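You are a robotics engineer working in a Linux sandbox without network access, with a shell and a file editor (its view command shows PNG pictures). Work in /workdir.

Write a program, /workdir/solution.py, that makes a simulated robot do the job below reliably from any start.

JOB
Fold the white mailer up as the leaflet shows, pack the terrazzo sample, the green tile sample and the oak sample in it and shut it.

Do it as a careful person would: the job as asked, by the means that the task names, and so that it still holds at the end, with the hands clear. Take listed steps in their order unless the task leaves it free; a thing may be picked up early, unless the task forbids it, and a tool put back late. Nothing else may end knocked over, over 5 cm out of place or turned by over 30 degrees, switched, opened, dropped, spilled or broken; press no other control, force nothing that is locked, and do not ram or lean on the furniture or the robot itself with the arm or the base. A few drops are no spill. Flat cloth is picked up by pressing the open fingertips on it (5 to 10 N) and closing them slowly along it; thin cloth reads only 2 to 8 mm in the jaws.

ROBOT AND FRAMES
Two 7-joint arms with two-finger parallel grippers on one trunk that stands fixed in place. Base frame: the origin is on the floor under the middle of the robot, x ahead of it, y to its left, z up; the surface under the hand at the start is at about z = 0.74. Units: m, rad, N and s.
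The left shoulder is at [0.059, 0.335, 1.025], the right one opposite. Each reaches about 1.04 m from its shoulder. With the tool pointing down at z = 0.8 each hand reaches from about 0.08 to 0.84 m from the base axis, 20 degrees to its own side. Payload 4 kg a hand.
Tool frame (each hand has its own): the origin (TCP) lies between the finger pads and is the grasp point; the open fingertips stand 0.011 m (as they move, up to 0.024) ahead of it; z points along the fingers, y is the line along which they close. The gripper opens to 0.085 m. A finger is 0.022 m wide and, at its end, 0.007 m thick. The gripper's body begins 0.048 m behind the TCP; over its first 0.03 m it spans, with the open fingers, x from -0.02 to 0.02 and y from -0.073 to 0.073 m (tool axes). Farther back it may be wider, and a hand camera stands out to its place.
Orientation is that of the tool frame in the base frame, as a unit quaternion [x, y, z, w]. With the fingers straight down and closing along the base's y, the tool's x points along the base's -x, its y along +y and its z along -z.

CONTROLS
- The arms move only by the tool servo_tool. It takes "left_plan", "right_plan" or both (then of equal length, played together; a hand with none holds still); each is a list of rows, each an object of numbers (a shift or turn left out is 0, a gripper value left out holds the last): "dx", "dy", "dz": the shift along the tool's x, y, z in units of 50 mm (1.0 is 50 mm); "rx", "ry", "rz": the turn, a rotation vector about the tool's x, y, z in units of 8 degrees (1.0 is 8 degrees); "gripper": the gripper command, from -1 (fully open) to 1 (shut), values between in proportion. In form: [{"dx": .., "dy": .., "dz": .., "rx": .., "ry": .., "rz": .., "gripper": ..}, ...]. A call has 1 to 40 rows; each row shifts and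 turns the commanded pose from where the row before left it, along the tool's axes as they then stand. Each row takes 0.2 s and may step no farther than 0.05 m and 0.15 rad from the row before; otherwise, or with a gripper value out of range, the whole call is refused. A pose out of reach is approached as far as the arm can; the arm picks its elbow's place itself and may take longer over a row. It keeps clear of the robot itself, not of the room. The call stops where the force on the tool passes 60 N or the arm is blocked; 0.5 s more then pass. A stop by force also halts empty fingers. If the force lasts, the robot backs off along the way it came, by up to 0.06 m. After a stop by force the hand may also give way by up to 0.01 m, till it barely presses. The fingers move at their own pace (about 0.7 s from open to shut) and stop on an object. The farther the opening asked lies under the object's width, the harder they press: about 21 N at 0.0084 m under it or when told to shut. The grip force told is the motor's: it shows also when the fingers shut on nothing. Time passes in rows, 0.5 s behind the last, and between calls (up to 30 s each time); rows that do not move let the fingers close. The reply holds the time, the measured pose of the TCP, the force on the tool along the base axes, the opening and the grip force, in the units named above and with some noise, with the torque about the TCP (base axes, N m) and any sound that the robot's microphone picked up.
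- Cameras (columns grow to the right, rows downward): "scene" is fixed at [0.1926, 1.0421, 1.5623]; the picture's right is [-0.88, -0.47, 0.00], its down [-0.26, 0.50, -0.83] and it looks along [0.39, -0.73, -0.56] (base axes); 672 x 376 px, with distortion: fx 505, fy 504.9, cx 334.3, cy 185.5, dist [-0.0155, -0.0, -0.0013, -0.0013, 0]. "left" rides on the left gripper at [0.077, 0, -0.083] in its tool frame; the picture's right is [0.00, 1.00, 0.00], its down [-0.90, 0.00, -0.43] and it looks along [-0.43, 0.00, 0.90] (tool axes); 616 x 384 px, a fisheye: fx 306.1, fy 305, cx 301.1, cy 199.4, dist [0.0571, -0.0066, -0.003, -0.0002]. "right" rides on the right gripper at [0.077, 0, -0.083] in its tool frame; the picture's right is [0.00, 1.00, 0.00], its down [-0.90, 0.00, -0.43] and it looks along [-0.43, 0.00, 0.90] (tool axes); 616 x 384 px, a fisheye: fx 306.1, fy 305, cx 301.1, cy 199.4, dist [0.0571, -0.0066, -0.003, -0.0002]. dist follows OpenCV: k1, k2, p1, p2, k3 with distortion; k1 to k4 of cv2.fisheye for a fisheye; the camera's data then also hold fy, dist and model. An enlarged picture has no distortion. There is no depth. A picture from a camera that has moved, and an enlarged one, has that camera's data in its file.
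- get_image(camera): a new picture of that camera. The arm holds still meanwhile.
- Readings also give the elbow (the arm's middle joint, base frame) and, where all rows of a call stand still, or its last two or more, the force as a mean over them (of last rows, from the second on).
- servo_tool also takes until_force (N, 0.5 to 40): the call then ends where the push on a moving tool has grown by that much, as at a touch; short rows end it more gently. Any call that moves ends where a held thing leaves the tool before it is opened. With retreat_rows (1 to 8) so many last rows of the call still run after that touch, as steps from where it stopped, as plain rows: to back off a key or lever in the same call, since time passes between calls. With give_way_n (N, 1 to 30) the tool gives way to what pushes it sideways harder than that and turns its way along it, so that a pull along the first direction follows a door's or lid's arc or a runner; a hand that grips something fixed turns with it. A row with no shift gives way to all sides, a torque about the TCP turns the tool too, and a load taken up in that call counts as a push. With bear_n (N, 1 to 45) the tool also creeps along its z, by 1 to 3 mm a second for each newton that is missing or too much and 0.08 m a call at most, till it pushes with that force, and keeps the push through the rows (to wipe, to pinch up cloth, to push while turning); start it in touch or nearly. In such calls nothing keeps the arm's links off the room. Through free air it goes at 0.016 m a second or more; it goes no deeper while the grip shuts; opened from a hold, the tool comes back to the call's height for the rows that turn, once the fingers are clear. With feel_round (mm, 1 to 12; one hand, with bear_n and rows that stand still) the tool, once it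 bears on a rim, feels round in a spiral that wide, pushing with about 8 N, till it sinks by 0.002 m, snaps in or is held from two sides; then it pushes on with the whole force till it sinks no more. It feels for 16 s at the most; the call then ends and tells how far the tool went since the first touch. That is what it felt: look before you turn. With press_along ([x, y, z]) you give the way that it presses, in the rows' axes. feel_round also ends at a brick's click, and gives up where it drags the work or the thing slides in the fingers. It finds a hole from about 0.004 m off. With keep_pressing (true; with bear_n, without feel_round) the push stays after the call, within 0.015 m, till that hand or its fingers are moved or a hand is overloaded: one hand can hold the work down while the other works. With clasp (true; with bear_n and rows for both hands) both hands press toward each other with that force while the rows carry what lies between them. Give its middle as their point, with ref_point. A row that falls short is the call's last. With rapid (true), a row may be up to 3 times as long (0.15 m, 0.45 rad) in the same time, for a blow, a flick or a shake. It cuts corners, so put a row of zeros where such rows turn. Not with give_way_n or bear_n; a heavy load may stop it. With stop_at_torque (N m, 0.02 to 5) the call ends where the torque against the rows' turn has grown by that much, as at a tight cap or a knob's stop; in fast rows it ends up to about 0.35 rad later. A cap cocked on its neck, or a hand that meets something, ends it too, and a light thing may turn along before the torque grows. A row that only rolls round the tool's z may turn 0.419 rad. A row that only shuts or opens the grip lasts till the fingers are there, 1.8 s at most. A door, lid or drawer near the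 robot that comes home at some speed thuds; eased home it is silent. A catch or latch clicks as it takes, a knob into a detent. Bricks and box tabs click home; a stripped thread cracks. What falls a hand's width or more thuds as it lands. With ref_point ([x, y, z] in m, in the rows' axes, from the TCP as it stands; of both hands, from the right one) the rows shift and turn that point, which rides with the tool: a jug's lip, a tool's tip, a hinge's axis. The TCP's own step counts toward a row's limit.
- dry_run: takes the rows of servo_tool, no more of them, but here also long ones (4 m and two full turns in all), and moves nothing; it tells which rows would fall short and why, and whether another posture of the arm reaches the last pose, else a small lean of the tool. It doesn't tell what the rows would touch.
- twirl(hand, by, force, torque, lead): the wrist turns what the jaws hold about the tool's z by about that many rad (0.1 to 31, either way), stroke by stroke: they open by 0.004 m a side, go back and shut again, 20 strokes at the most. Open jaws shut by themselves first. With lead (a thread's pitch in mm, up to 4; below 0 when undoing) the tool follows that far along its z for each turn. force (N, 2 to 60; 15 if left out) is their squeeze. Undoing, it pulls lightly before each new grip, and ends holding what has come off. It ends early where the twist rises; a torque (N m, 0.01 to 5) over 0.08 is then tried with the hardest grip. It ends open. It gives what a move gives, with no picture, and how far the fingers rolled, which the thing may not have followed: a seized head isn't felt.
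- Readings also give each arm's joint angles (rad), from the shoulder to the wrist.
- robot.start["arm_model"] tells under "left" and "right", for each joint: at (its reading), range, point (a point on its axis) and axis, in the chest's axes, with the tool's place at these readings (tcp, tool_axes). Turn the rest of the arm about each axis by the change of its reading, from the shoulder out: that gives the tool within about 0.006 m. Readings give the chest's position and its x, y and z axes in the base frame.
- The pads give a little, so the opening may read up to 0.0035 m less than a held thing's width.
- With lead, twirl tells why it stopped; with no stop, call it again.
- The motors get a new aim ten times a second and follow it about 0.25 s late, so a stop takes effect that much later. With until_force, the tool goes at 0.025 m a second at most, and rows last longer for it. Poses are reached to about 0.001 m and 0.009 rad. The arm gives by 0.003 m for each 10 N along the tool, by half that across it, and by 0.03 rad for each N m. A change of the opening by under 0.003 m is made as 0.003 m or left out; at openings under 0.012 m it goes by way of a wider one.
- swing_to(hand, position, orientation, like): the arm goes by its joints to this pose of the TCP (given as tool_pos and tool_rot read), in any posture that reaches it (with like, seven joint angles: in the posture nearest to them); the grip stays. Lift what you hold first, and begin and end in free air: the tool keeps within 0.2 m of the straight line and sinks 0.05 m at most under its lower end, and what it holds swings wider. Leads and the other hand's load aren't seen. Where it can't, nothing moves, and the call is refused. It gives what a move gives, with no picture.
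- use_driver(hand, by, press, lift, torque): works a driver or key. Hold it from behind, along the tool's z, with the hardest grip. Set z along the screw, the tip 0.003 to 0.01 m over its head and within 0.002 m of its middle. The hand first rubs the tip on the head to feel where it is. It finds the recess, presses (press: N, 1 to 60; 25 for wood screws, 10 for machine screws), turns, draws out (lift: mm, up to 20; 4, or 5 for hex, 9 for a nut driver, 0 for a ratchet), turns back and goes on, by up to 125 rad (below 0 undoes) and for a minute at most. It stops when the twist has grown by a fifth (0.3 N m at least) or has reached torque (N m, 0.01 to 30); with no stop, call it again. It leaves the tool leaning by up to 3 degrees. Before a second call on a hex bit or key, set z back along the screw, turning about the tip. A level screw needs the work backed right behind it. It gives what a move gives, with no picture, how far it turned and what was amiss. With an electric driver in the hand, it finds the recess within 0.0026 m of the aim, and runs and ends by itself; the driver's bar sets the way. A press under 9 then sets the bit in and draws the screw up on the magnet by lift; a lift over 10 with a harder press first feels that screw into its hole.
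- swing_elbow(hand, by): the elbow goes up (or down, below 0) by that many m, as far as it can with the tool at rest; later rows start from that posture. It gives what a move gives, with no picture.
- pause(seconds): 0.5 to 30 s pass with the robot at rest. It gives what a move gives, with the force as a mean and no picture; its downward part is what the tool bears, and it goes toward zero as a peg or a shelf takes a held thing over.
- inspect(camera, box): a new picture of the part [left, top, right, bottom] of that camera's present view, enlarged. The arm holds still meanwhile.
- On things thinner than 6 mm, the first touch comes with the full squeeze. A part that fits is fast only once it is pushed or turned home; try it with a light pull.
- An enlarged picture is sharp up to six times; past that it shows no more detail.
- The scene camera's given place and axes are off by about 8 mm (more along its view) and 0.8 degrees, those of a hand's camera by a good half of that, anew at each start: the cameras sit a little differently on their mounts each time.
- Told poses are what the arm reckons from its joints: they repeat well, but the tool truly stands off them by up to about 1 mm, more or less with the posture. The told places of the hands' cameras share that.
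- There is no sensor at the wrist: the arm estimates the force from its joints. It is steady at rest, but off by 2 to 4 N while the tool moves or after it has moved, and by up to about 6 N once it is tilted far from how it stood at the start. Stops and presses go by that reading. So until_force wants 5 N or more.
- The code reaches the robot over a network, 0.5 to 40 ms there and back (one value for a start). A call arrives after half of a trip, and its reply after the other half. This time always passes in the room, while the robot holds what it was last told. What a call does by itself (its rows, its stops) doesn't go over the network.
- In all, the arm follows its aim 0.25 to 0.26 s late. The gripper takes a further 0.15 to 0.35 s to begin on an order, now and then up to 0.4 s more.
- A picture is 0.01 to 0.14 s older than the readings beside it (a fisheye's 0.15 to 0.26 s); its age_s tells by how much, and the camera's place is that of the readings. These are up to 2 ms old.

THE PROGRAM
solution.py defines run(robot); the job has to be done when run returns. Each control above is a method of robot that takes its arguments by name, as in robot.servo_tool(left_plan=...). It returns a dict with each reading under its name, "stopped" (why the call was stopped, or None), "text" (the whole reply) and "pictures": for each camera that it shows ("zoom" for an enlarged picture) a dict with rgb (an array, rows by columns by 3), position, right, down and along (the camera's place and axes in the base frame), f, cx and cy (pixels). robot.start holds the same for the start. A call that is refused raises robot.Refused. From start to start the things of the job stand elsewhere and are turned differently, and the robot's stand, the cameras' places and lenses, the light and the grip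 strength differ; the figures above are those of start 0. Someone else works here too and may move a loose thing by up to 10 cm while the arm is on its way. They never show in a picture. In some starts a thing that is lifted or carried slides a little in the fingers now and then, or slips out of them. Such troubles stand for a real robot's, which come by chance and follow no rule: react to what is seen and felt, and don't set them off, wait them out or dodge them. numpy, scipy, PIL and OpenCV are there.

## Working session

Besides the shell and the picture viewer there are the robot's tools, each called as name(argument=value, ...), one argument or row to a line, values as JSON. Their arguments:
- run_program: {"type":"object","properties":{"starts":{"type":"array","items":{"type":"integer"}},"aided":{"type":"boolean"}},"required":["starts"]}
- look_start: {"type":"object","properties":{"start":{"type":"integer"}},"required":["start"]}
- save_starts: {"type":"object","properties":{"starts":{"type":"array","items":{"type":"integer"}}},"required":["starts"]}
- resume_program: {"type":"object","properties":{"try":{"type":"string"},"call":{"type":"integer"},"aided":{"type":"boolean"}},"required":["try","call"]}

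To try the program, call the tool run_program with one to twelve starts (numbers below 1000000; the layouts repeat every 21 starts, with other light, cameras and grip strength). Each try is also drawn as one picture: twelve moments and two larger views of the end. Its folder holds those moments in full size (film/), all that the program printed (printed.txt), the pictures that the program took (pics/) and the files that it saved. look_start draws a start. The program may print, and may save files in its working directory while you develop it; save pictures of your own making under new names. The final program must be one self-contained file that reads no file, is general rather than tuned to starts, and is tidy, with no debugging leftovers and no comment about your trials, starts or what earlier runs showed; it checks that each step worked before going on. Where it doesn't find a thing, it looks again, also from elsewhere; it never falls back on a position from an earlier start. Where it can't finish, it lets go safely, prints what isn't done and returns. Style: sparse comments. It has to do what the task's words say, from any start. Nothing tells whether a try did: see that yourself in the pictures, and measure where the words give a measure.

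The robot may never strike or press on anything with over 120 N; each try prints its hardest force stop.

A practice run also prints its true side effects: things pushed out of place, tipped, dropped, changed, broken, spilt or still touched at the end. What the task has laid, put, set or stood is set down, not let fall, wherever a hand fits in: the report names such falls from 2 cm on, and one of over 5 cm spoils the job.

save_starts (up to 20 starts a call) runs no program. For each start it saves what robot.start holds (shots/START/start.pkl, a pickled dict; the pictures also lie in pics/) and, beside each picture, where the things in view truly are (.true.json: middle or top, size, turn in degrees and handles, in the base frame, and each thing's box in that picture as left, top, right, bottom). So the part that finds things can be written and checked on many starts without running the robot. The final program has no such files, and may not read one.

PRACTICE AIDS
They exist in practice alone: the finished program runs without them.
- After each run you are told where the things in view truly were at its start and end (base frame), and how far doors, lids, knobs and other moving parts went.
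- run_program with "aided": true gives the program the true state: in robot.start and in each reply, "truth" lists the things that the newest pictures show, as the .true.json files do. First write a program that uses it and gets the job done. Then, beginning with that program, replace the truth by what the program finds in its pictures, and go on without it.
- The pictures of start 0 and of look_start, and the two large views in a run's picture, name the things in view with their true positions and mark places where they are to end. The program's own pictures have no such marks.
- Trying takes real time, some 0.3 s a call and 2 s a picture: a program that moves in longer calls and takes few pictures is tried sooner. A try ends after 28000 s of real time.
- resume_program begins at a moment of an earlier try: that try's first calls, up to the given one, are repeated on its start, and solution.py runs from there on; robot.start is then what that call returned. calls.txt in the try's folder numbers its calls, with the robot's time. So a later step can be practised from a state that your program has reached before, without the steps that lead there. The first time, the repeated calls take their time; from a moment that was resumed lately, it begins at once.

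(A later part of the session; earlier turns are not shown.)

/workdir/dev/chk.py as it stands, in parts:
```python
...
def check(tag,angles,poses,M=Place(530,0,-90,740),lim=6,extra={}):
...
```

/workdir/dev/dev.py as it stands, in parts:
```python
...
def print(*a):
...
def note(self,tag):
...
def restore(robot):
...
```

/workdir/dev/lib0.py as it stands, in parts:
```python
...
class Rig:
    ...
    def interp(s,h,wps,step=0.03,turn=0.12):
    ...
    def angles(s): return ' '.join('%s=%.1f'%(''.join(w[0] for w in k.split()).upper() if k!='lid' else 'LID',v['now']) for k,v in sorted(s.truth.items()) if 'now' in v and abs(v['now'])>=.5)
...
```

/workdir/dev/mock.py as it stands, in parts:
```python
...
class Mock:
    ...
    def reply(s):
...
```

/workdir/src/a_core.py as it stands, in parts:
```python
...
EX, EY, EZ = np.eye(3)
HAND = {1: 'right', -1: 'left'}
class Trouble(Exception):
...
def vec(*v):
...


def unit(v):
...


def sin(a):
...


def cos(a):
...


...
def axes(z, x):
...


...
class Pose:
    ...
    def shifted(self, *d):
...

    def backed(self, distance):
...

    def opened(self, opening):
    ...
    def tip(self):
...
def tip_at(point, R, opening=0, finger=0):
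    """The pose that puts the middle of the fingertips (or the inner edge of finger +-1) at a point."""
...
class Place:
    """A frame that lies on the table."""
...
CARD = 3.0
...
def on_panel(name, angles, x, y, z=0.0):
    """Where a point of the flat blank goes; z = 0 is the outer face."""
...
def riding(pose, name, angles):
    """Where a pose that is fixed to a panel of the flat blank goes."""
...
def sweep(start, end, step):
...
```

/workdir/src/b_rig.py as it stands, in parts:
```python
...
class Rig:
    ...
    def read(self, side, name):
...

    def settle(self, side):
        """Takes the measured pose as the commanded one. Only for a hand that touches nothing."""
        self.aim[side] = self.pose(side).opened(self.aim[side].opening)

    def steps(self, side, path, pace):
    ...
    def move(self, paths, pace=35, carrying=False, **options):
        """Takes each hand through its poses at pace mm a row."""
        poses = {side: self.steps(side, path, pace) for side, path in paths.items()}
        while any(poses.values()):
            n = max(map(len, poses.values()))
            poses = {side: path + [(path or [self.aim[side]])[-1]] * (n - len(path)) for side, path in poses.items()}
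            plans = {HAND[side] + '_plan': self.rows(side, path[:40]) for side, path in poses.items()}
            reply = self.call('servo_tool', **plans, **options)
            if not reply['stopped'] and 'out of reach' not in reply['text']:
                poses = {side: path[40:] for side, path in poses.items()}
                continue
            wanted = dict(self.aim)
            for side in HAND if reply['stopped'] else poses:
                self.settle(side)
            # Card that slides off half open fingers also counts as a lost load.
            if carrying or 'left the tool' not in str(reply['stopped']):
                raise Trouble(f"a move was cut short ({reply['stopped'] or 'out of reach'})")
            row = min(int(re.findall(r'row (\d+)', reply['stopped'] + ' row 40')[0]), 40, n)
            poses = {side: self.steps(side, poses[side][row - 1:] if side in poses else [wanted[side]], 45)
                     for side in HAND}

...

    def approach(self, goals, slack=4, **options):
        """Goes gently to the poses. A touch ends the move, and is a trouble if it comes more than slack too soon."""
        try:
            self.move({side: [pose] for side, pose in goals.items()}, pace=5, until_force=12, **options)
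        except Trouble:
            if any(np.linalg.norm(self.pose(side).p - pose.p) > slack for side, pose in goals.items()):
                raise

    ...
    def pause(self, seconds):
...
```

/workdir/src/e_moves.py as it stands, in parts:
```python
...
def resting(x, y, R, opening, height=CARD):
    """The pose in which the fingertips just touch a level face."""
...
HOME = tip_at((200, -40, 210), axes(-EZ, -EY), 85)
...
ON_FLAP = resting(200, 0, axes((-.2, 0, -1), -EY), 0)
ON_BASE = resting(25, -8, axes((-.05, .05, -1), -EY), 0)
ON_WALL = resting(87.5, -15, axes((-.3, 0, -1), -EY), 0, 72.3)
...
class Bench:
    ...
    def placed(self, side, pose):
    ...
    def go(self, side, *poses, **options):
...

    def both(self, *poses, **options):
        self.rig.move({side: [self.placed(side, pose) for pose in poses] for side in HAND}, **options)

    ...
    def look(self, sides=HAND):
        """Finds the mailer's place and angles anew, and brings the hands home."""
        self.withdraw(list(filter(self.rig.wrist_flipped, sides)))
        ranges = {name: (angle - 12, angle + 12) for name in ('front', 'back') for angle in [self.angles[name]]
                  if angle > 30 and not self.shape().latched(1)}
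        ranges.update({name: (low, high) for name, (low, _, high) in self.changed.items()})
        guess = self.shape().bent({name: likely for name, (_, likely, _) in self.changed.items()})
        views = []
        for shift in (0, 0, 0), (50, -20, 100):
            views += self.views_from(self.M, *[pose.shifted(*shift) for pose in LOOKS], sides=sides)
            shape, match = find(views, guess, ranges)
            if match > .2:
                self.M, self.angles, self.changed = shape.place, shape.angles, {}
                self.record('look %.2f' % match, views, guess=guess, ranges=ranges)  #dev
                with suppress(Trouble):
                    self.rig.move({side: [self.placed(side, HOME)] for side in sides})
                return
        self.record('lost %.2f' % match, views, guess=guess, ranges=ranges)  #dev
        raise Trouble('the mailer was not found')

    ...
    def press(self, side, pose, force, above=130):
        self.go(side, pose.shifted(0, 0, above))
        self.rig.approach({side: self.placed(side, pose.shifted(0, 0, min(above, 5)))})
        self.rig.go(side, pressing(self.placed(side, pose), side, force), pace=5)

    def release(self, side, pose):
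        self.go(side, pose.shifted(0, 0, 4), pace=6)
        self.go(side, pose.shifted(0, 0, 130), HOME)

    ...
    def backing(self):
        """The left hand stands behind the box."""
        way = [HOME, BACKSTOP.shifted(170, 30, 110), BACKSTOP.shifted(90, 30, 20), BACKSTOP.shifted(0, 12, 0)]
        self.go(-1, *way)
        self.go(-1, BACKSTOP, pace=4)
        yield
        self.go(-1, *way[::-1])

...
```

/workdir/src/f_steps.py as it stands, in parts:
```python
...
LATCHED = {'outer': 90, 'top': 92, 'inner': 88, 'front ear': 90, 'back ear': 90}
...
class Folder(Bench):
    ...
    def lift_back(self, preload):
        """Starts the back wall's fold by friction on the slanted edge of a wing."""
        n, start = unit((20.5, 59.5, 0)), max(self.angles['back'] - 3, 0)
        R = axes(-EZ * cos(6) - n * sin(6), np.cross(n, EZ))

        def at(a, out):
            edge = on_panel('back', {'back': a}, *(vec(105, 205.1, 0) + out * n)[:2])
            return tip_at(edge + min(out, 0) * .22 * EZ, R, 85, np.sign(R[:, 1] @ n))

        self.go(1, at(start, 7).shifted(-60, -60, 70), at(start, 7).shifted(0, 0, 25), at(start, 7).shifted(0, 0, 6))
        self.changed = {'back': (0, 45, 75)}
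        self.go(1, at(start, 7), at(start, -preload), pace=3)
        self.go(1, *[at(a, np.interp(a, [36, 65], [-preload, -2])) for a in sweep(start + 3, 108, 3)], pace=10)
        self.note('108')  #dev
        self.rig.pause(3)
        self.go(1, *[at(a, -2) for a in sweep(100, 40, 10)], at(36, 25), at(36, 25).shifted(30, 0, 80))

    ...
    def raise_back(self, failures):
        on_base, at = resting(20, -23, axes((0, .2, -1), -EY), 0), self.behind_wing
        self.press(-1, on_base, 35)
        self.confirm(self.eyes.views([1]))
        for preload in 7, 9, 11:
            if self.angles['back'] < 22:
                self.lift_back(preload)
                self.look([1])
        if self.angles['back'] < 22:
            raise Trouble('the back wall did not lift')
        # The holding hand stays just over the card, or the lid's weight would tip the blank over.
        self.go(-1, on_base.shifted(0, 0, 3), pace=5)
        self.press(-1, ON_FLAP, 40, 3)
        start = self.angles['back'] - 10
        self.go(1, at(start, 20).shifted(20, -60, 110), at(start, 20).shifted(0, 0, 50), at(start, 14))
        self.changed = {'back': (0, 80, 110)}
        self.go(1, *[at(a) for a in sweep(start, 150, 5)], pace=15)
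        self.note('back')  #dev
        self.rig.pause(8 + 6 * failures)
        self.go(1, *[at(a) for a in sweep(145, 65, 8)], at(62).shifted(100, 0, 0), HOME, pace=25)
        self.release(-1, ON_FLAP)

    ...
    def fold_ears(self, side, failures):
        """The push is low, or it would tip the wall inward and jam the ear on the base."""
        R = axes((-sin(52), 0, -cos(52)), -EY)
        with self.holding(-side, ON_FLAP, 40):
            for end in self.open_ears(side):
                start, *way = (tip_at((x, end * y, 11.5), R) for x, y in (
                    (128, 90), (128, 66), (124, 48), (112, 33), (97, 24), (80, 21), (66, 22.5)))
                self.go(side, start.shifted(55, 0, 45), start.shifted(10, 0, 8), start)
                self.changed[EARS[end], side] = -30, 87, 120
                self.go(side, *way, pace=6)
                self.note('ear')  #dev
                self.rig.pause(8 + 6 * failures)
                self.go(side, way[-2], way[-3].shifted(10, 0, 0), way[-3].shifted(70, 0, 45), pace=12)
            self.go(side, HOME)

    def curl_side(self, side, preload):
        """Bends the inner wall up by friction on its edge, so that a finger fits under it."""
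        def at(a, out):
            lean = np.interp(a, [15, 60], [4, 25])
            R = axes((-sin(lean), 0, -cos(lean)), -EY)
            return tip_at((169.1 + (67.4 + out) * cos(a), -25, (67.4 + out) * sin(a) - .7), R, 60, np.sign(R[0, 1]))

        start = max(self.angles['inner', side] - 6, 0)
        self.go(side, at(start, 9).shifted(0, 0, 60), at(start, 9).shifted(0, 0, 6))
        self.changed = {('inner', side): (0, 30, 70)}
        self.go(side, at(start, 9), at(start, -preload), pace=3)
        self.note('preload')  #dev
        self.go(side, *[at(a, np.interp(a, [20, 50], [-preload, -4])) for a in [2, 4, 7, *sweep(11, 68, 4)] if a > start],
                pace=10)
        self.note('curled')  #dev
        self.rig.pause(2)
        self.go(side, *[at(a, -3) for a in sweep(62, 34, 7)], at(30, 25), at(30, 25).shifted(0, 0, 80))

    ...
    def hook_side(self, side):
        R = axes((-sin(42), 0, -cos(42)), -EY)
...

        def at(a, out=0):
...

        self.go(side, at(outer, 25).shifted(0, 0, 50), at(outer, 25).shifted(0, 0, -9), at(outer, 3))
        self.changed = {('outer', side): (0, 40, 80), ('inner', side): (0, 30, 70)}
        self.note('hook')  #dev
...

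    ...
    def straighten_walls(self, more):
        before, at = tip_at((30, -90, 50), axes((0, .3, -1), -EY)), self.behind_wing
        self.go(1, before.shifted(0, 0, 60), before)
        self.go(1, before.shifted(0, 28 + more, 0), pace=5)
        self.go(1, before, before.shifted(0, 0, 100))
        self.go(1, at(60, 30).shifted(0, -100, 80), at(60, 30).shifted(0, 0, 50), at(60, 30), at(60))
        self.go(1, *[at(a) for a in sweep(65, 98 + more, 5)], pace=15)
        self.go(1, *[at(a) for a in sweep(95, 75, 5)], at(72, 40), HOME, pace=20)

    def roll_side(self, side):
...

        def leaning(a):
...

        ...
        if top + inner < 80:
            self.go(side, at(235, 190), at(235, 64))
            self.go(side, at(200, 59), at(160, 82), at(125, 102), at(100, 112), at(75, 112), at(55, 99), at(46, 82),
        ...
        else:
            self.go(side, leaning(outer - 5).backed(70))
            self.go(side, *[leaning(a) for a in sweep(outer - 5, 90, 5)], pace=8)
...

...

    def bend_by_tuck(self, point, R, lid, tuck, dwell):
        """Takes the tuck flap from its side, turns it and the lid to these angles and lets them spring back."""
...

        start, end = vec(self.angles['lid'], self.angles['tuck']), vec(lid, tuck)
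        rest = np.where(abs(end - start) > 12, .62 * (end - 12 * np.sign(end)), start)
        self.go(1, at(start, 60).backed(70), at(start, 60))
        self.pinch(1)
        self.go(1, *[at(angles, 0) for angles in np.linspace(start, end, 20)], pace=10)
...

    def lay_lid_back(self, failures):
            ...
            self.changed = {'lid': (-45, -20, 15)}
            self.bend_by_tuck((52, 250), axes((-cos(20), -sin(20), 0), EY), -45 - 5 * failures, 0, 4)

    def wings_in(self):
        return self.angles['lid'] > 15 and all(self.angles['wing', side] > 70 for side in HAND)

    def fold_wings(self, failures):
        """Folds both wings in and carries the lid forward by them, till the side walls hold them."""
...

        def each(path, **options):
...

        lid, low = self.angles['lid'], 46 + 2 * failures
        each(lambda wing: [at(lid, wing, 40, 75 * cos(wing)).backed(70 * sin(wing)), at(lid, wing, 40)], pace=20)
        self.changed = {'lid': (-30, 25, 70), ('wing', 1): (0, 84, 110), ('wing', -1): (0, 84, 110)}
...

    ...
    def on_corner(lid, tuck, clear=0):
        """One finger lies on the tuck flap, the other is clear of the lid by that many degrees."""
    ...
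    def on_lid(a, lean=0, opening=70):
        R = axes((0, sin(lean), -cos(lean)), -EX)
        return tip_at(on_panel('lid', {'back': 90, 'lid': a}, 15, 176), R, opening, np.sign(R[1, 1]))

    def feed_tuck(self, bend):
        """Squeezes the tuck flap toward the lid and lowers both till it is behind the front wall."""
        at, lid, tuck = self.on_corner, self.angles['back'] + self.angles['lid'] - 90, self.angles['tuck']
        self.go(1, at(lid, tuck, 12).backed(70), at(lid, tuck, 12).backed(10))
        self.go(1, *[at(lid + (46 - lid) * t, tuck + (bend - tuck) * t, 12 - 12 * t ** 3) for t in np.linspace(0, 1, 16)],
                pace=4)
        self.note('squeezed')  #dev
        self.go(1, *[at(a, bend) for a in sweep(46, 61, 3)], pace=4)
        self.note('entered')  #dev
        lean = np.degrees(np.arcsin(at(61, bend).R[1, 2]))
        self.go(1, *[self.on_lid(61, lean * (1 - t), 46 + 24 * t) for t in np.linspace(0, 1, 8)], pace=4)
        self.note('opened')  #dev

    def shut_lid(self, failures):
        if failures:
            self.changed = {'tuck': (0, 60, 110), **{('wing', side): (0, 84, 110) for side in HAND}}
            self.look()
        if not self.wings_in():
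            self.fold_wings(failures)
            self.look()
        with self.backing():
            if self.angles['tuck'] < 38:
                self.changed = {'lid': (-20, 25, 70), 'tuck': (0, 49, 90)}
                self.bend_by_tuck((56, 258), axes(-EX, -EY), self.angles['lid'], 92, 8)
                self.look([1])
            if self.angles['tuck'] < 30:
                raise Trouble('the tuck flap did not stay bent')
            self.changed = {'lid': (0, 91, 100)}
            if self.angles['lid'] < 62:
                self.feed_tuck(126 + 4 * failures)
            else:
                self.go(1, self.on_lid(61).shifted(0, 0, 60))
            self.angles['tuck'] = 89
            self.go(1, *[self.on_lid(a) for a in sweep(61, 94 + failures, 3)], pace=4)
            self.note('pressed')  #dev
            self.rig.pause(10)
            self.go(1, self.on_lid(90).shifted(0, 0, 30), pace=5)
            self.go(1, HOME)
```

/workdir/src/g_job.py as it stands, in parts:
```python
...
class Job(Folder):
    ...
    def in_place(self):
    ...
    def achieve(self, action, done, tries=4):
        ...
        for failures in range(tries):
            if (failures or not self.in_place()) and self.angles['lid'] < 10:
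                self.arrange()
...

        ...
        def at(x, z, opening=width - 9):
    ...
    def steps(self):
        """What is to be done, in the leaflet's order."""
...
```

View /workdir/runs/051_start4/film.png

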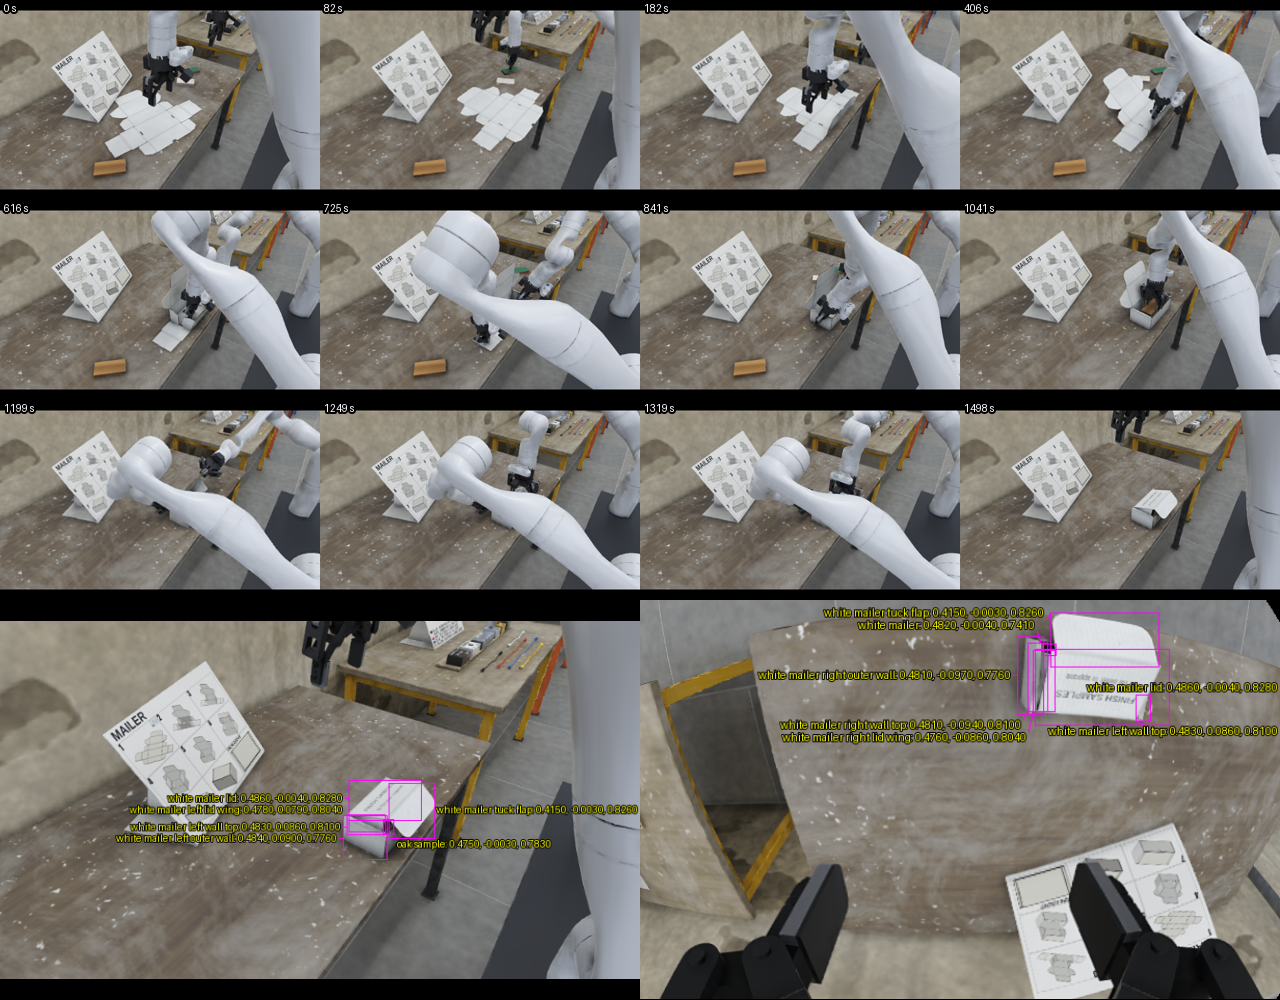

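```bash
cd /workdir; grep -A1 -E 'squeezed|entered|opened|pressed' runs/045_start8/log.txt | cut -c1-170; cd dev; python3 - <<'P'
from chk import *
F=Folder
for a,b in ((46,126),(61,126),(46,120),(61,120)): p=F.on_corner(a,b); print(a,b,p.tip(),p.R[:,2])
print(F.on_lid(61).tip(),F.on_lid(94).tip())
n = unit((20.5, 59.5, 0)); R = axes(-EZ * cos(6) - n * sin(6), np.cross(n, EZ))
edge = on_panel('back', {'back': 108}, *(vec(105, 205.1, 0) -2 * n)[:2]); print(tip_at(edge -.44 * EZ, R, 85, np.sign(R[:, 1] @ n)).tip())
P
cd ..; grep -h ' 108 ' runs/046*/log.txt -A1 | cut -c1-110; sed -n '90,99p;578,582p;594,600p' runs/051_start4/calls.txt
```

```text
#474 892s squeezed | r [ 11.7 -14.4 109.2] o48 F[ 0 -2  4] j[31 47 32] | l [-37.5  63.3  46.1] o0 F[ 3 -1  2] j[ 33  95 -43]
      T (511.2 -3.8 -86.3) tuck=108 lid=45 tilt 0
#477 894s entered | r [ 12.3 -20.9  90.9] o48 F[-1  0  4] j[52 27  3] | l [-37.6  63.3  46. ] o0 F[ 3 -1  2] j[ 33  95 -43]
      T (511.2 -3.8 -86.3) tuck=111 lid=59 feR=89 tilt 0
#481 899s pressed | r [ 12.1 -42.   70.9] o70 F[-1  1  4] j[26 52 37] | l [-37.6  63.4  46.1] o0 F[3 0 2] j[ 33  95 -43]
      T (511.0 -3.8 -86.3) lid=90 tuck=89 feR=90 tilt 0
46 126 [ 15.   -4.3 102.3] [ 0.   0.1 -1. ]
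61 126 [ 15.  -10.7  86.8] [ 0.   0.3 -0.9]
46 120 [ 15.   -8.6 104.9] [ 0.   0.2 -1. ]
61 120 [ 15.  -15.5  88.1] [ 0.   0.4 -0.9]
[ 15.  -31.4  98.5] [ 15.  -39.1  67.8]
[ 90.6 -33.8 150.2]
#14 19s SURVEY (661.0 38.6 102.6) err [ 1.  -0.4 -0.4]  | true:  t[ 727 -218  748 -169    0] g[ 617 -429  748 
#17 31s pressed | r [-98.4  61.5   2.8] o0 F[ 0  2 13] j[ 11  57 -32] | l [98.3 19.1  2.6] o0 F[ 0  2 13] j[ 1
--
#26 44s SURVEY (564.2 11.7 101.5) err [ 1.2 -0.3 -0.5]  | true:  t[ 727 -218  748 -169    0] g[ 617 -429  748 
drag terrazzo [ 728. -220.  740.] [ 720. -260.  740.]
--
#35 67s SURVEY (564.2 11.8 101.5) err [ 1.2 -0.2 -0.5]  | true:  t[ 721 -253  748 -165    0] g[ 617 -429  748 
#38 79s pressed | r [-77.5 103.4   2.4] o0 F[-1  1 11] j[ 14  38 -42] | l [ 77.5 -22.3   2.7] o0 F[ 1  2 13] j
--
#47 93s SURVEY (552.7 33.1 134.6) err [ 0.7  0.1 -0.4]  | true:  t[ 721 -253  748 -165    0] g[ 617 -429  748 
#50 105s pressed | r [-39.8 131.1   2.6] o0 F[ 2  1 11] j[ 16  39 -43] | l [ 39.8 -52.2   2.8] o0 F[ 3 -1 11] 
--
#59 118s SURVEY (543.7 40.1 155.1) err [0.7 0.1 0.1]  | true:  t[ 721 -253  748 -165    0] g[ 617 -429  748  1
#62 131s pressed | r [  5.6 140.3   2.6] o0 F[ 1 -1  9] j[ 18  39 -46] | l [ -5.9 -60.1   2.9] o0 F[ 3  0 11] 
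--
#71 144s SURVEY (532.5 43.5 178.0) err [ 1.5 -0.5  0. ]  | true:  t[ 721 -253  748 -165    0] g[ 617 -429  748
#74 156s pressed | r [ 34.7 134.6   2.7] o0 F[1 0 6] j[ 19  40 -44] | l [-35.1 -53.5   2.8] o0 F[ 2 -1  8] j[ 
--
#83 170s SURVEY (520.8 40.8 -163.8) err [ 0.8 -0.2  0.2]  | true:  t[ 721 -253  748 -165    0] g[ 617 -429  74
#86 182s pressed | r [ 55.4 122.8   2.8] o0 F[-1 -1  7] j[ 19  41 -44] | l [-56.3 -42.1   2.7] o0 F[ 0 -1  6] 
--
#95 196s SURVEY (504.7 37.0 -147.1) err [ 0.7 -0.  -0.1]  | true:  t[ 721 -253  748 -165    0] g[ 617 -429  74
#98 208s pressed | r [86.7 89.2  2.6] o0 F[ 1 -1  5] j[ 21  39 -48] | l [-87.8  -8.    2.9] o0 F[ 1 -1  7] j[ 
--
#110 246s SURVEY (504.7 37.0 -147.2) err [ 0.7 -0.  -0.2]  | true:  t[ 721 -253  748 -165    0] g[ 617 -429  7
#113 258s pressed | r [89.5 87.7  2.6] o0 F[ 1  1 14] j[ 14  38 -42] | l [-87.6  -8.    3. ] o0 F[ 1 -1 10] j[
--
#122 271s SURVEY (489.2 22.0 -116.0) err [ 1.2 -0.  -0. ]  | true:  t[ 721 -253  748 -165    0] g[ 617 -429  7
#125 283s pressed | r [99.4 61.5  2.5] o0 F[ 3 -3 14] j[ 15  41 -40] | l [-96.8  17.3   2.7] o0 F[-1 -1 11] j[
--
#134 297s SURVEY (481.9 9.6 -99.1) err [ 0.9  0.6 -0.1]  | true:  t[ 721 -253  748 -165    0] g[ 617 -429  748
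#137 309s pressed | r [100.8  46.7   2.6] o0 F[-1 -1 10] j[ 16  41 -40] | l [-99.6  30.7   2.8] o0 F[-1 -2 10]
--
#146 323s SURVEY (477.6 4.1 -93.3) err [ 1.6  0.1 -0.3]  | true:  t[ 721 -253  748 -165    0] g[ 617 -429  748
#149 335s pressed | r [101.   41.3   2.6] o0 F[-1 -2  8] j[ 17  42 -40] | l [-100.    36.7    2.9] o0 F[1 2 7]
--
#158 349s SURVEY (476.2 2.5 -91.8) err [ 1.2 -0.5  0.2]  | true:  t[ 721 -253  748 -165    0] g[ 617 -429  748
#170 364s CALIBRATED (476.1 2.4 -91.9) err [ 0.9 -0.2 -0.1]  | true: 
--
#204 459s 108 | r [ 91.5 -34.  155.2] o85 F[ 0 -2  1] j[ -13   61 -128] | l [-21.3 -24.1   4.6] o0 F[-2 -1 29]
      T (477.2 1.8 -90.0) feR=-8 tilt 0
--
#219 500s 108 | r [ 91.2 -33.8 154.5] o85 F[ 0 -1  0] j[ -17   62 -125] | l [-20.3 -24.6   4.6] o0 F[-1 -1 29]
      T (477.2 1.6 -90.1) feR=-8 tilt 0
--
#234 539s 108 | r [ 91.7 -33.5 154.2] o85 F[-1 -2  2] j[ -17   63 -124] | l [-20.  -24.6   4.7] o0 F[-1  0 29]
      T (477.2 1.2 -90.0) feR=-8 tilt 0
--
#266 587s SURVEY (476.8 2.8 -90.6) err [ 0.8  0.8 -0.6] f=82 fe=-2/-6 | true: feR=-8 t[ 721 -253  748 -165    
#272 600s CONFIRM 0.69 81 1.1 (476.8 2.8 -90.6) err [ 1.   0.4 -0.4] f=82 fe=-2/-6 | true: feR=-8
#276 620s 108 | r [ 91.3 -34.6 150.8] o85 F[-1  0  1] j[ -18   61 -124] | l [-21.1 -26.3   4.4] o0 F[-2 -1 40]
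      T (475.8 2.2 -90.0) back=7 feR=-8 tilt 0
--
#291 659s 108 | r [ 91.1 -34.7 151.1] o85 F[1 2 2] j[ -17   61 -125] | l [-20.2 -26.8   4.6] o0 F[-2 -1 39] j[
      T (476.3 1.9 -89.9) wR=7 back=102 lid=8 feR=-8 tilt 0
--
#549 1170s LOOK 0.64 (477.1 -0.4 -91.4) err [ 1.2 -0.1 -0.2] f=90 b=88 lid=-18 tuck=-2 fe=90/90 be=90/90 o=90/
== pack the terrazzo sample
--
#554 1176s SURVEY (477.1 -0.4 -91.4) err [ 1.1 -0.1 -0.2] f=90 b=88 lid=-18 tuck=-2 fe=90/90 be=90/90 o=90/90 
   sample terrazzo 0.69 720.0 -252.0 9.0
#558 1186s HOVER (477.1 -0.4 -91.4) err [ 1.3 -0.2 -0.2] f=90 b=88 lid=-18 tuck=-2 fe=90/90 be=90/90 o=90/90 t
grip 54.0 21.0
--
#565 1196s CONFIRM 0.74 91 0.8 (477.1 -0.4 -91.4) err [ 1.3 -0.2 -0.2] f=90 b=88 lid=-18 tuck=-2 fe=90/90 be=9
#567 1204s down | r [-4.5 -3.1 27.9] o54 F[-2 -2  0] j[34 52 24] | l [-198.6  -40.   210.8] o85 F[ 0  1 -1] j[
--
#580 1219s LOOK 0.66 (481.4 0.8 -92.2) err [ 1.2 -0.2 -0.3] f=89 b=88 lid=-19 tuck=-1 fe=90/90 be=90/90 o=90/9
   !! call 583 servo_tool stopped in row 16 (right hand): the force on the tool changed by as much as was aske
--
#588 1233s SURVEY (481.4 0.8 -92.2) err [ 1.4 -0.2 -0.4] f=89 b=88 lid=-19 tuck=-1 fe=90/90 be=90/90 o=90/90 t
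   sample green tile 0.95 616.0 -428.0 109.5
#592 1240s HOVER (481.4 0.8 -92.2) err [ 1.1 -0.1 -0.3] f=89 b=88 lid=-19 tuck=-1 fe=90/90 be=90/90 o=90/90 t=
grip 50.4 19.0
--
#232 532s 108 | r [ 94.3 -35.4 153.2] o86 F[ 5 -2  6] j[ -17   62 -126] | l [-19.1 -25.1   4.7] o0 F[-8  1 38]
      T (480.6 2.9 -91.5) wR=7 back=100 lid=11 tilt 0
--
#117 261s 108 | r [ 92.  -35.8 151.4] o85 F[ 0 -1  1] j[ -15   61 -127] | l [-18.1 -24.9   4.7] o0 F[-4 -3 32]
      T (474.6 -2.4 -90.8)  tilt 0
--
#132 299s 108 | r [ 92.1 -35.6 150.8] o85 F[0 0 0] j[ -17   61 -125] | l [-18.  -24.6   4.8] o0 F[-3 -2 31] j[
      T (474.8 -2.6 -90.6) front=85 tilt 0
--
#147 340s 108 | r [ 92.  -34.8 150.4] o85 F[-1  0 -1] j[ -17   61 -124] | l [-17.9 -24.8   4.8] o0 F[-3 -2 31]
      T (474.6 -3.0 -91.0)  tilt 0
--
#189 421s 108 | r [ 91.2 -32.3 150.3] o85 F[0 1 2] j[ -17   60 -127] | l [-19.7 -24.7   4.8] o0 F[-4 -3 36] j[
      T (469.7 2.7 -91.9) wR=6 back=102 lid=8 tilt 0
--
#111 248s 108 | r [ 89.3 -33.5 153.7] o85 F[0 1 2] j[ -16   64 -127] | l [-21.4 -22.9   4.6] o0 F[-2 -6 32] j[
      T (510.4 4.4 -91.6)  tilt 0
--
#126 289s 108 | r [ 89.5 -32.3 153.6] o85 F[1 1 2] j[ -18   65 -125] | l [-20.4 -23.2   4.6] o0 F[-2 -4 31] j[
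      T (510.6 3.8 -91.6)  tilt 0
--
#141 328s 108 | r [ 89.2 -32.9 153.4] o85 F[0 0 1] j[ -19   65 -125] | l [-20.3 -23.2   4.6] o0 F[ 0 -4 31] j[
      T (510.6 3.6 -91.6)  tilt 0
--
#183 408s 108 | r [ 93.5 -33.8 152.7] o86 F[6 2 6] j[ -19   64 -125] | l [-20.2 -25.5   4.7] o0 F[-3 -6 34] j[
      T (506.7 7.7 -91.9) wR=6 back=100 lid=11 tilt 0
90 187.2 s pause
91 187.2 s get_image
92 187.3 s get_image
93 193.2 s servo_tool
94 195.7 s servo_tool
95 202.0 s servo_tool
96 203.7 s servo_tool
97 204.7 s pause
98 204.7 s get_image
99 213.4 s servo_tool
578 1167.4 s get_image
579 1167.4 s get_image
580 1179.5 s servo_tool
581 1186.0 s servo_tool
582 1187.4 s servo_tool
594 1226.0 s servo_tool
595 1227.0 s pause
596 1227.0 s get_image
597 1231.7 s servo_tool
598 1235.0 s servo_tool
599 1242.2 s servo_tool
600 1242.2 s get_image
```

```bash
cd /workdir; cp -r src tmp/src_051; python3 - <<'P'
def sub(f,*pairs):
    s=open('src/'+f).read()
    for a,b in pairs:
        assert s.count(a)==1,(f,a,s.count(a)); s=s.replace(a,b)
    open('src/'+f,'w').write(s)
sub('b_rig.py',
('''    def approach(self, goals, slack=4, **options):
        """Goes gently to the poses. A touch ends the move, and is a trouble if it comes more than slack too soon."""
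''','''    def approach(self, goals, slack=4, **options):
        """Goes gently to the poses. A touch ends the move, and is a trouble if it comes more than slack too soon."""
        self.settle(*goals)
'''),
('''    def settle(self, side):
        """Takes the measured pose as the commanded one. Only for a hand that touches nothing."""
        self.aim[side] = self.pose(side).opened(self.aim[side].opening)
''','''    def settle(self, *sides):
        """Takes the measured pose as the commanded one, as the steps drift. Only for hands that touch nothing."""
        for side in sides:
            self.aim[side] = self.pose(side).opened(self.aim[side].opening)
'''),
('''            for side in HAND if reply['stopped'] else poses:
                self.settle(side)
''','''            self.settle(*(HAND if reply['stopped'] else poses))
'''))
sub('e_moves.py',
('''    def both(self''','''    def hover(self, side, *poses, **options):
        """Goes through free air to where a fine move begins."""
        self.go(side, *poses, **options)
        self.rig.settle(side)

    def both(self'''),
("ON_BASE = resting(25, -8, axes((-.05, .05, -1), -EY), 0)","ON_BASE = resting(25, 2, axes((-.05, .27, -1), -EY), 0)"),
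('''        self.go(side, pose.shifted(0, 0, above))
        self.rig.approach({side: self.placed(side, pose.shifted(0, 0, min(above, 5)))})
''','''        self.go(side, pose.backed(above) if above > 5 else pose.shifted(0, 0, above))
        self.rig.approach({side: self.placed(side, pose.shifted(0, 0, min(above, 5)))})
        self.rig.settle(side)
'''),
("self.go(side, pose.shifted(0, 0, 130), HOME)","self.go(side, pose.backed(130), HOME)"),
('''        self.go(-1, *way)
''','''        self.hover(-1, *way)
'''),
('''        ranges.update({name: (low''','''        if self.angles['back'] > 30:
            ranges['lid'] = self.angles['lid'] - 15, self.angles['lid'] + 15
        ranges.update({name: (low'''))
sub('f_steps.py',
("self.go(1, at(start, 7).shifted(-60","self.hover(1, at(start, 7).shifted(-60"),
("self.go(1, at(start, 20).shifted(20, -60, 110)","self.hover(1, at(start, 20).shifted(20, -60, 110)"),
("self.go(side, start.shifted(55, 0, 45), start.shifted(10, 0, 8), start)","self.hover(side, start.shifted(55, 0, 45), start.shifted(10, 0, 8))"),
("self.go(side, *way, pace=6)","self.go(side, start, *way, pace=6)"),
("self.go(side, at(start, 9).shifted(0, 0, 60), at","self.hover(side, at(start, 9).shifted(0, 0, 60), at"),
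("self.go(side, at(outer, 25).shifted(0, 0, 50), at(outer, 25).shifted(0, 0, -9), at(outer, 3))",
 "self.hover(side, at(outer, 25).shifted(0, 0, 50), at(outer, 25).shifted(0, 0, -9))\n        self.go(side, at(outer, 3))"),
("self.go(1, before.shifted(0, 0, 60), before)","self.hover(1, before.shifted(0, 0, 60), before)"),
("self.go(1, at(60, 30).shifted(0, -100, 80), at(60, 30).shifted(0, 0, 50), at(60, 30), at(60))\n        self.go(1, *[at(a) for a in sweep(65,",
 "self.hover(1, at(60, 30).shifted(0, -100, 80), at(60, 30).shifted(0, 0, 50), at(60, 30))\n        self.go(1, *[at(a) for a in sweep(60,"),
("self.go(side, at(235, 190), at(235, 64))","self.hover(side, at(235, 190), at(235, 64))"),
("self.go(side, leaning(outer - 5).backed(70))","self.hover(side, leaning(outer - 5).backed(70))"),
("def bend_by_tuck(self, point, R, lid, tuck, dwell):","def bend_by_tuck(self, point, R, gape, lid, tuck, dwell):"),
("""        rest = np.where(abs(end - start) > 12, .62 * (end - 12 * np.sign(end)), start)
        self.go(1, at(start, 60).backed(70), at(start, 60))
""","""        rest = start + .62 * (end - start - np.clip(end - start, -12, 12))
        self.hover(1, at(start, gape).backed(70))
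        self.go(1, at(start, gape), pace=15)
"""),
("EY), -45 - 5 * failures, 0, 4)","EY), 60, -45 - 5 * failures, 0, 4)"),
("return self.angles['lid'] > 15 and all(self.angles['wing', side] > 70 for side in HAND)",
 "return self.angles['lid'] > 15 and all(self.angles['wing', side] > 77 for side in HAND)"),
("46 + 2 * failures\n        each(lambda wing: [at(lid, wing, 40, 75 * cos(wing)).backed(70 * sin(wing)), at(lid, wing, 40)], pace=20)",
 "50 + failures\n        each(lambda wing: [at(lid, wing, 40, 75 * cos(wing)).backed(70 * sin(wing))], pace=20)\n        self.rig.settle(*HAND)\n        each(lambda wing: [at(lid, wing, 40)], pace=20)"),
("'lid': a}, 15, 176)","'lid': a}, 15, 166)"),
("""        self.go(1, at(lid, tuck, 12).backed(70), at(lid, tuck, 12).backed(10))
""","""        self.hover(1, at(lid, tuck, 12).backed(70), at(lid, tuck, 12).backed(15))
"""),
("""        self.go(1, *[at(a, bend) for a in sweep(46, 61, 3)], pace=4)
        self.note('entered')  #dev
        lean = np.degrees(np.arcsin(at(61, bend).R[1, 2]))
        self.go(1, *[self.on_lid(61, lean * (1 - t), 46 + 24 * t) for t in np.linspace(0, 1, 8)], pace=4)
""","""        self.go(1, *[at(a, np.interp(a, [54, 66], [bend, 122])) for a in sweep(46, 66, 2)], pace=4)
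        self.note('entered')  #dev
        lean = np.degrees(np.arcsin(at(66, 122).R[1, 2]))
        self.go(1, *[self.on_lid(66 + 9 * t, lean * (1 - t), 46 + 24 * t) for t in np.linspace(0, 1, 8)], pace=4)
"""))
s=open('src/f_steps.py').read()
s=s[:s.index("    def shut_lid(")]+'''    def shut_lid(self, failures):
        if self.angles['lid'] < 45 and not self.wings_in():
            self.fold_wings(failures)
            self.look()
        tucked = self.angles['lid'] > 56 and self.angles['tuck'] > 80
        with self.backing():
            if not tucked and (self.angles['tuck'] < 38 or self.angles['lid'] > 48):
                self.changed = {'lid': (-20, 30, 70), 'tuck': (0, 49, 90)}
                self.bend_by_tuck((58, 265), axes(-EX, -EY), 26 if self.angles['lid'] > 48 else 60,
                                  min(self.angles['lid'], 28), 92, 8)
                self.look([1])
            if not tucked and (self.angles['tuck'] < 30 or self.angles['lid'] > 53):
                raise Trouble('the tuck flap is not ready to go in')
            self.changed = {'lid': (0, 91, 100), 'tuck': (30, 89, 110)}
            if tucked:
                self.hover(1, self.on_lid(60).shifted(0, 0, 60))
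            else:
                self.feed_tuck(126 + 3 * failures)
            self.go(1, *[self.on_lid(a) for a in sweep(75, 97 + failures, 3)], pace=4)
            self.note('pressed')  #dev
            self.rig.pause(10)
            self.go(1, self.on_lid(90).shifted(0, 0, 30), pace=5)
            self.go(1, HOME)
'''
open('src/f_steps.py','w').write(s)
sub('g_job.py',
("if (failures or not self.in_place()) and self.angles['lid'] < 10:","if self.samples and (failures or not self.in_place()):"))
P
cd dev; python3 - <<'P'
from chk import *
F=Folder; M=Place(490,0,-90,740)
L={(p,s):a for p,a in LATCHED.items() for s in HAND}; L.update(front=90,back=90)
for lid in (4,12,20):
  for d in (130,80,40,0): check('base lid%d d%d'%(lid,d),{**L,'lid':lid},{1:ON_BASE.backed(d)},M,lim=8)
for d in (130,60,0): check('base early',{'front':78,'back':85,'lid':10,('front ear',1):88,('back ear',1):88},{1:ON_BASE.backed(d)},M,lim=8)
for d in (130,60,30,0): check('wall',{**L,'lid':12},{1:ON_WALL.backed(d)},M,lim=8)
for d in (130,60,30,0): check('front holder',{},{1:resting(20, 30, axes((-.2, 0, -1), EY), 0).backed(d)},M,lim=8)
for d in (130,100,60,30,0): check('back holder',{'front':86},{1:resting(20, -23, axes((0, .2, -1), -EY), 0).backed(d)},M,lim=8)
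W={**L,('wing',1):88,('wing',-1):88}
for a,b in ((54,126),(60,124),(66,122)): check('corner',{**W,'lid':a,'tuck':b},{1:F.on_corner(a,b)},M,lim=4)
p=F.on_corner(66,122); lean=np.degrees(np.arcsin(p.R[1,2])); print(p.tip(),F.on_lid(66,lean,46).tip())
for t in (0,.25,.5,1): check('open',{**W,'lid':66+9*t,'tuck':105},{1:F.on_lid(66+9*t,lean*(1-t),46+24*t)},M,lim=4)
for lid,tuck,g in ((66,60,26),(60,60,26),(25,0,60),(25,92,3),(28,92,3)):
  for d in (30,0): A={**W,'lid':lid,'tuck':tuck}; check('pinch %d %d'%(lid,tuck),A,{1:riding(tip_at((58,265,1.5),axes(-EX,-EY),g),'tuck',A).backed(d)},M,lim=5)
for lid in (46,50,53):
  pose = tip_at((117, 183, CARD / 2), axes((-sin(8), -cos(8), 0), -EX), 3); A={**W,'lid':lid,('wing',1):91}
  check('wing %d'%lid,A,{1:riding(pose,('wing',1),A)},M,lim=6)
P
```

```text
base lid4 d130 r[j4 104 j6 45 j7 100]
base lid4 d80 r[j4 105 j6 42 j7 93]
base lid4 d40 r[j4 105 j6 40 j7 86]
base lid4 d0 r[j4 104 j6 40 j7 81] pad+1/table 3 pad+1/base 0.2 pad-1/table 3 pad-1/base -0.1 knk-1/topR 6.8 knk-1/innerR 6.7
base lid12 d130 r[j4 104 j6 51 j7 93]
base lid12 d80 r[j4 105 j6 46 j7 88]
base lid12 d40 r[j4 105 j6 43 j7 85]
base lid12 d0 r[j4 104 j6 40 j7 81] pad+1/table 3 pad+1/base 0.2 pad-1/table 3 pad-1/base -0.1 knk-1/topR 6.8 knk-1/innerR 6.7
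base lid20 d130 r[j4 104 j6 51 j7 93]
base lid20 d80 r[j4 105 j6 46 j7 88] box/tuck -1.5
base lid20 d40 r[j4 105 j6 43 j7 85] box/lid 0.5 box/tuck -1.5
base lid20 d0 r[j4 104 j6 40 j7 81] pad+1/table 3 pad+1/base 0.2 pad-1/table 3 pad-1/base -0.1 knk-1/topR 6.8 knk-1/innerR 6.7 body/tuck 3.5 box/lid -1.5 box/tuck -0.6
base early r[j4 104 j6 51 j7 93]
base early r[j4 105 j6 44 j7 87]
base early r[j4 104 j6 40 j7 81] pad+1/table 3 pad+1/base 0.2 pad-1/table 3 pad-1/base -0.1
wall r[j4 96 j6 57 j7 139]
wall r[j4 101 j6 46 j7 135]
wall r[j4 103 j6 42 j7 133]
wall r[j4 104 j6 38 j7 131] pad+1/outerR 5.4 pad+1/topR 1.9 pad+1/innerR 3.5 pad-1/frontearR 6.9 pad-1/outerR 1.4 pad-1/topR 0.4 pad-1/innerR 3.2 bk-1/outerR 7.5 bk-1/topR 6.5
front holder r[j4 85 j6 54 j7 -44]
front holder r[j4 88 j6 46 j7 -49]
front holder r[j4 89 j6 43 j7 -51]
front holder r[j4 89 j6 41 j7 -54] pad+1/table 3 pad+1/base -0.3 bk+1/table 8 pad-1/table 4 pad-1/base 1.0
back holder r[j4 102 j6 69 j7 -171]
back holder r[j4 103 j6 65 j7 -170]
back holder r[j4 104 j6 57 j7 -169] pad+1/front 7.5 pad-1/front 7.5
back holder r[j4 104 j6 51 j7 -169] pad+1/front 7.8 knk+1/front 2.0 pad-1/front 7.8 knk-1/front 2.0
back holder r[j4 104 j6 46 j7 -169] pad+1/table 3 pad+1/base 0.0 knk+1/front 0.5 pad-1/table 3 pad-1/base 0.0 knk-1/front 0.5 body/front 7.2
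corner r[j4 100 j6 101 j7 -175 MISS 398] pad+1/lid 0.2 pad-1/tuck 0.0
corner r[j4 107 j6 89 j7 -175 MISS 393] pad+1/lid 0.2 pad-1/tuck -0.0
corner r[j4 114 j6 72 j7 -175 MISS 390] pad+1/lid 0.1 pad-1/tuck 0.0 bk-1/front 0.6
[ 15.  -15.2  81.9] [15.  -9.8 79.4]
open r[j4 113 j6 71 j7 -175 MISS 390] pad+1/lid -0.0 pad-1/tuck -1.5 bk-1/front 3.9 bk-1/tuck -1.4
open r[j4 108 j6 86 j7 -175 MISS 393] pad+1/lid -0.0 pad-1/tuck -1.5 bk-1/front 1.1 bk-1/tuck 0.7
open r[j4 103 j6 97 j7 -175 MISS 395] pad+1/lid 0.0 pad-1/front 1.1 pad-1/tuck 0.9
open r[j4 91 j6 113 j7 -175 MISS 405] pad+1/lid -0.0
pinch 66 60 r[j4 112 j6 117 j7 -175 MISS 249] bk+1/front 4.7 bk+1/frontearR 4.2 bk+1/outerR 2.6
pinch 66 60 r[j4 114 j6 114 j7 -175 MISS 252] bk+1/front 1.5 bk+1/frontearR 3.0 bk+1/outerR 2.6 knk+1/outerR 3.4
pinch 60 60 r[j4 112 j6 117 j7 -175 MISS 288]
pinch 60 60 r[j4 115 j6 115 j7 -175 MISS 289]
pinch 25 0 r[j4 106 j6 117 j7 -175 MISS 897]
pinch 25 0 r[j4 111 j6 108 j7 -175 MISS 889]
pinch 25 92 r[j4 108 j6 117 j7 -175 MISS 362]
pinch 25 92 r[j4 111 j6 111 j7 -175 MISS 364] pad+1/tuck 0.0 bk+1/wingR 3.9 pad-1/tuck -0.0
pinch 28 92 r[j4 109 j6 117 j7 -175 MISS 341]
pinch 28 92 r[j4 111 j6 111 j7 -175 MISS 343] pad+1/tuck -0.0 bk+1/wingR 3.9 pad-1/tuck -0.0
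wing 46 r[j4 135 j6 102 j7 -155] pad+1/wingR -0.0 pad-1/wingR -0.0
wing 50 r[j4 136 j6 105 j7 -162] pad+1/wingR -0.0 pad+1/outerR 4.6 pad+1/topR 2.4 pad+1/innerR 4.0 pad-1/wingR -0.0
wing 53 r[j4 137 j6 107 j7 -167] pad+1/frontearR 5.6 pad+1/wingR -0.0 pad+1/outerR 2.7 pad+1/topR -1.4 pad+1/innerR 0.0 bk+1/outerR 5.9 bk+1/topR 4.4 pad-1/wingR -0.0 pad-1/innerR 5.3
```

```bash
cd /workdir; sed -i "s/ON_BASE = resting(25, 2,/ON_BASE = resting(20, 2,/" src/e_moves.py; sed -i "s/'lid': a}, 15, 166)/'lid': a}, 15, 171)/; s/\[54, 66\], \[bend, 122\])) for a in sweep(46, 66, 2)/[54, 65], [bend, 122])) for a in sweep(46, 65, 2)/; s/at(66, 122)/at(65, 122)/; s/self.on_lid(66 + 9 \* t/self.on_lid(65 + 10 * t/" src/f_steps.py; sed -n '621,624p' runs/051_start4/calls.txt; cat > dev/x2.py <<'P'
def main(robot):
    self=restore(robot); self.changed={'lid': (0, 91, 100), 'tuck': (30, 89, 110)}; self.look()
    S=list(self.steps()); S[-1][1]()
P
dev/b x2.py 623 051_start4
```

```text
621 1279.2 s get_image
622 1279.2 s get_image
623 1284.4 s servo_tool
624 1286.1 s servo_tool
```

resume_program(
  try="runs/051_start4",
  call=623,
  aided=true,
)

```text
start 4: the program ran to its end; ended at 1394 s after 53 calls; force stops 0; side effects: none; picture: runs/052_start4/film.png
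truly, at the start (base frame, m): white mailer middle [0.568, 0.154, 0.741], turned -108.0 degrees; terrazzo sample middle [0.637, -0.215, 0.748], turned -153.0 degrees; white mailer inside top [0.571, 0.152, 0.743], turned -108.0 degrees; green tile sample middle [0.672, -0.343, 0.748], turned -124.0 degrees; oak sample middle [0.576, 0.436, 0.748], turned 44.0 degrees; white mailer left front ear middle [0.521, 0.287, 0.741], turned to -0.0 degrees (shut 90.0, open 0.0); white mailer front wall middle [0.486, 0.18, 0.741], turned to 0.0 degrees (shut 90.0, open 0.0); white mailer left outer wall middle [0.606, 0.276, 0.741], turned to -0.0 degrees (shut 90.0, open 0.0); white mailer left wall top middle [0.618, 0.312, 0.741], turned to -0.0 degrees (shut 90.0, open 0.0); white mailer left inner wall middle [0.629, 0.347, 0.741], turned to -0.0 degrees (shut 90.0, open 0.0); white mailer right inner wall middle [0.506, -0.04, 0.741], turned to -0.0 degrees (shut 90.0, open 0.0); white mailer right front ear middle [0.453, 0.072, 0.741], turned to -0.0 degrees (shut 90.0, open 0.0); white mailer left back ear middle [0.682, 0.235, 0.741], turned to 0.0 degrees (shut 90.0, open 0.0); white mailer right wall top middle [0.517, -0.005, 0.741], turned to -0.0 degrees (shut 90.0, open 0.0); white mailer back wall middle [0.65, 0.128, 0.741], turned to -0.0 degrees (shut 90.0, open 0.0); white mailer right outer wall middle [0.529, 0.032, 0.741], turned to -0.0 degrees (shut 90.0, open 0.0)
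truly, at the end (base frame, m): white mailer left wall top middle [0.484, 0.086, 0.81], turned to 92.1 degrees (shut 90.0, open 0.0); white mailer right wall top middle [0.482, -0.095, 0.81], turned to 92.3 degrees (shut 90.0, open 0.0); white mailer right outer wall middle [0.482, -0.098, 0.776], turned to 89.6 degrees (shut 90.0, open 0.0); white mailer left outer wall middle [0.484, 0.089, 0.776], turned to 89.6 degrees (shut 90.0, open 0.0); white mailer left lid wing middle [0.486, 0.078, 0.783], turned to 88.1 degrees (shut 90.0, open 0.0); white mailer right lid wing middle [0.485, -0.087, 0.783], turned to 88.1 degrees (shut 90.0, open 0.0); white mailer left inner wall middle [0.484, 0.082, 0.777], turned to 88.3 degrees (shut 90.0, open 0.0); white mailer right inner wall middle [0.482, -0.092, 0.777], turned to 88.1 degrees (shut 90.0, open 0.0); white mailer lid middle [0.484, -0.005, 0.808], turned to 91.5 degrees (shut 90.0, open 0.0); white mailer front wall middle [0.431, -0.004, 0.776], turned to 89.4 degrees (shut 90.0, open 0.0); white mailer tuck flap middle [0.434, -0.004, 0.775], turned to 88.1 degrees (shut 90.0, open 0.0); white mailer back wall middle [0.534, -0.005, 0.776], turned to 91.0 degrees (shut 90.0, open 0.0)
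truly, parts that move: white mailer left front ear turns from 90 (shut) to 0 (open) degrees: -0 at the start, -21.8 to 151.2 on the way, 89.5 at the end; white mailer front wall turns from 90 (shut) to 0 (open) degrees: 0 at the start, 0 to 144.4 on the way, 89.4 at the end; white mailer left outer wall turns from 90 (shut) to 0 (open) degrees: -0 at the start, -2.5 to 90.4 on the way, 89.6 at the end; white mailer left wall top turns from 90 (shut) to 0 (open) degrees: -0 at the start, -0.4 to 93.8 on the way, 92.1 at the end; white mailer left inner wall turns from 90 (shut) to 0 (open) degrees: -0 at the start, -0 to 124.9 on the way, 88.3 at the end; white mailer right inner wall turns from 90 (shut) to 0 (open) degrees: -0 at the start, -0 to 125.7 on the way, 88.1 at the end; white mailer right front ear turns from 90 (shut) to 0 (open) degrees: -0 at the start, -21.8 to 146.3 on the way, 89.5 at the end; white mailer left back ear turns from 90 (shut) to 0 (open) degrees: 0 at the start, -12.6 to 139.8 on the way, 89.5 at the end
```

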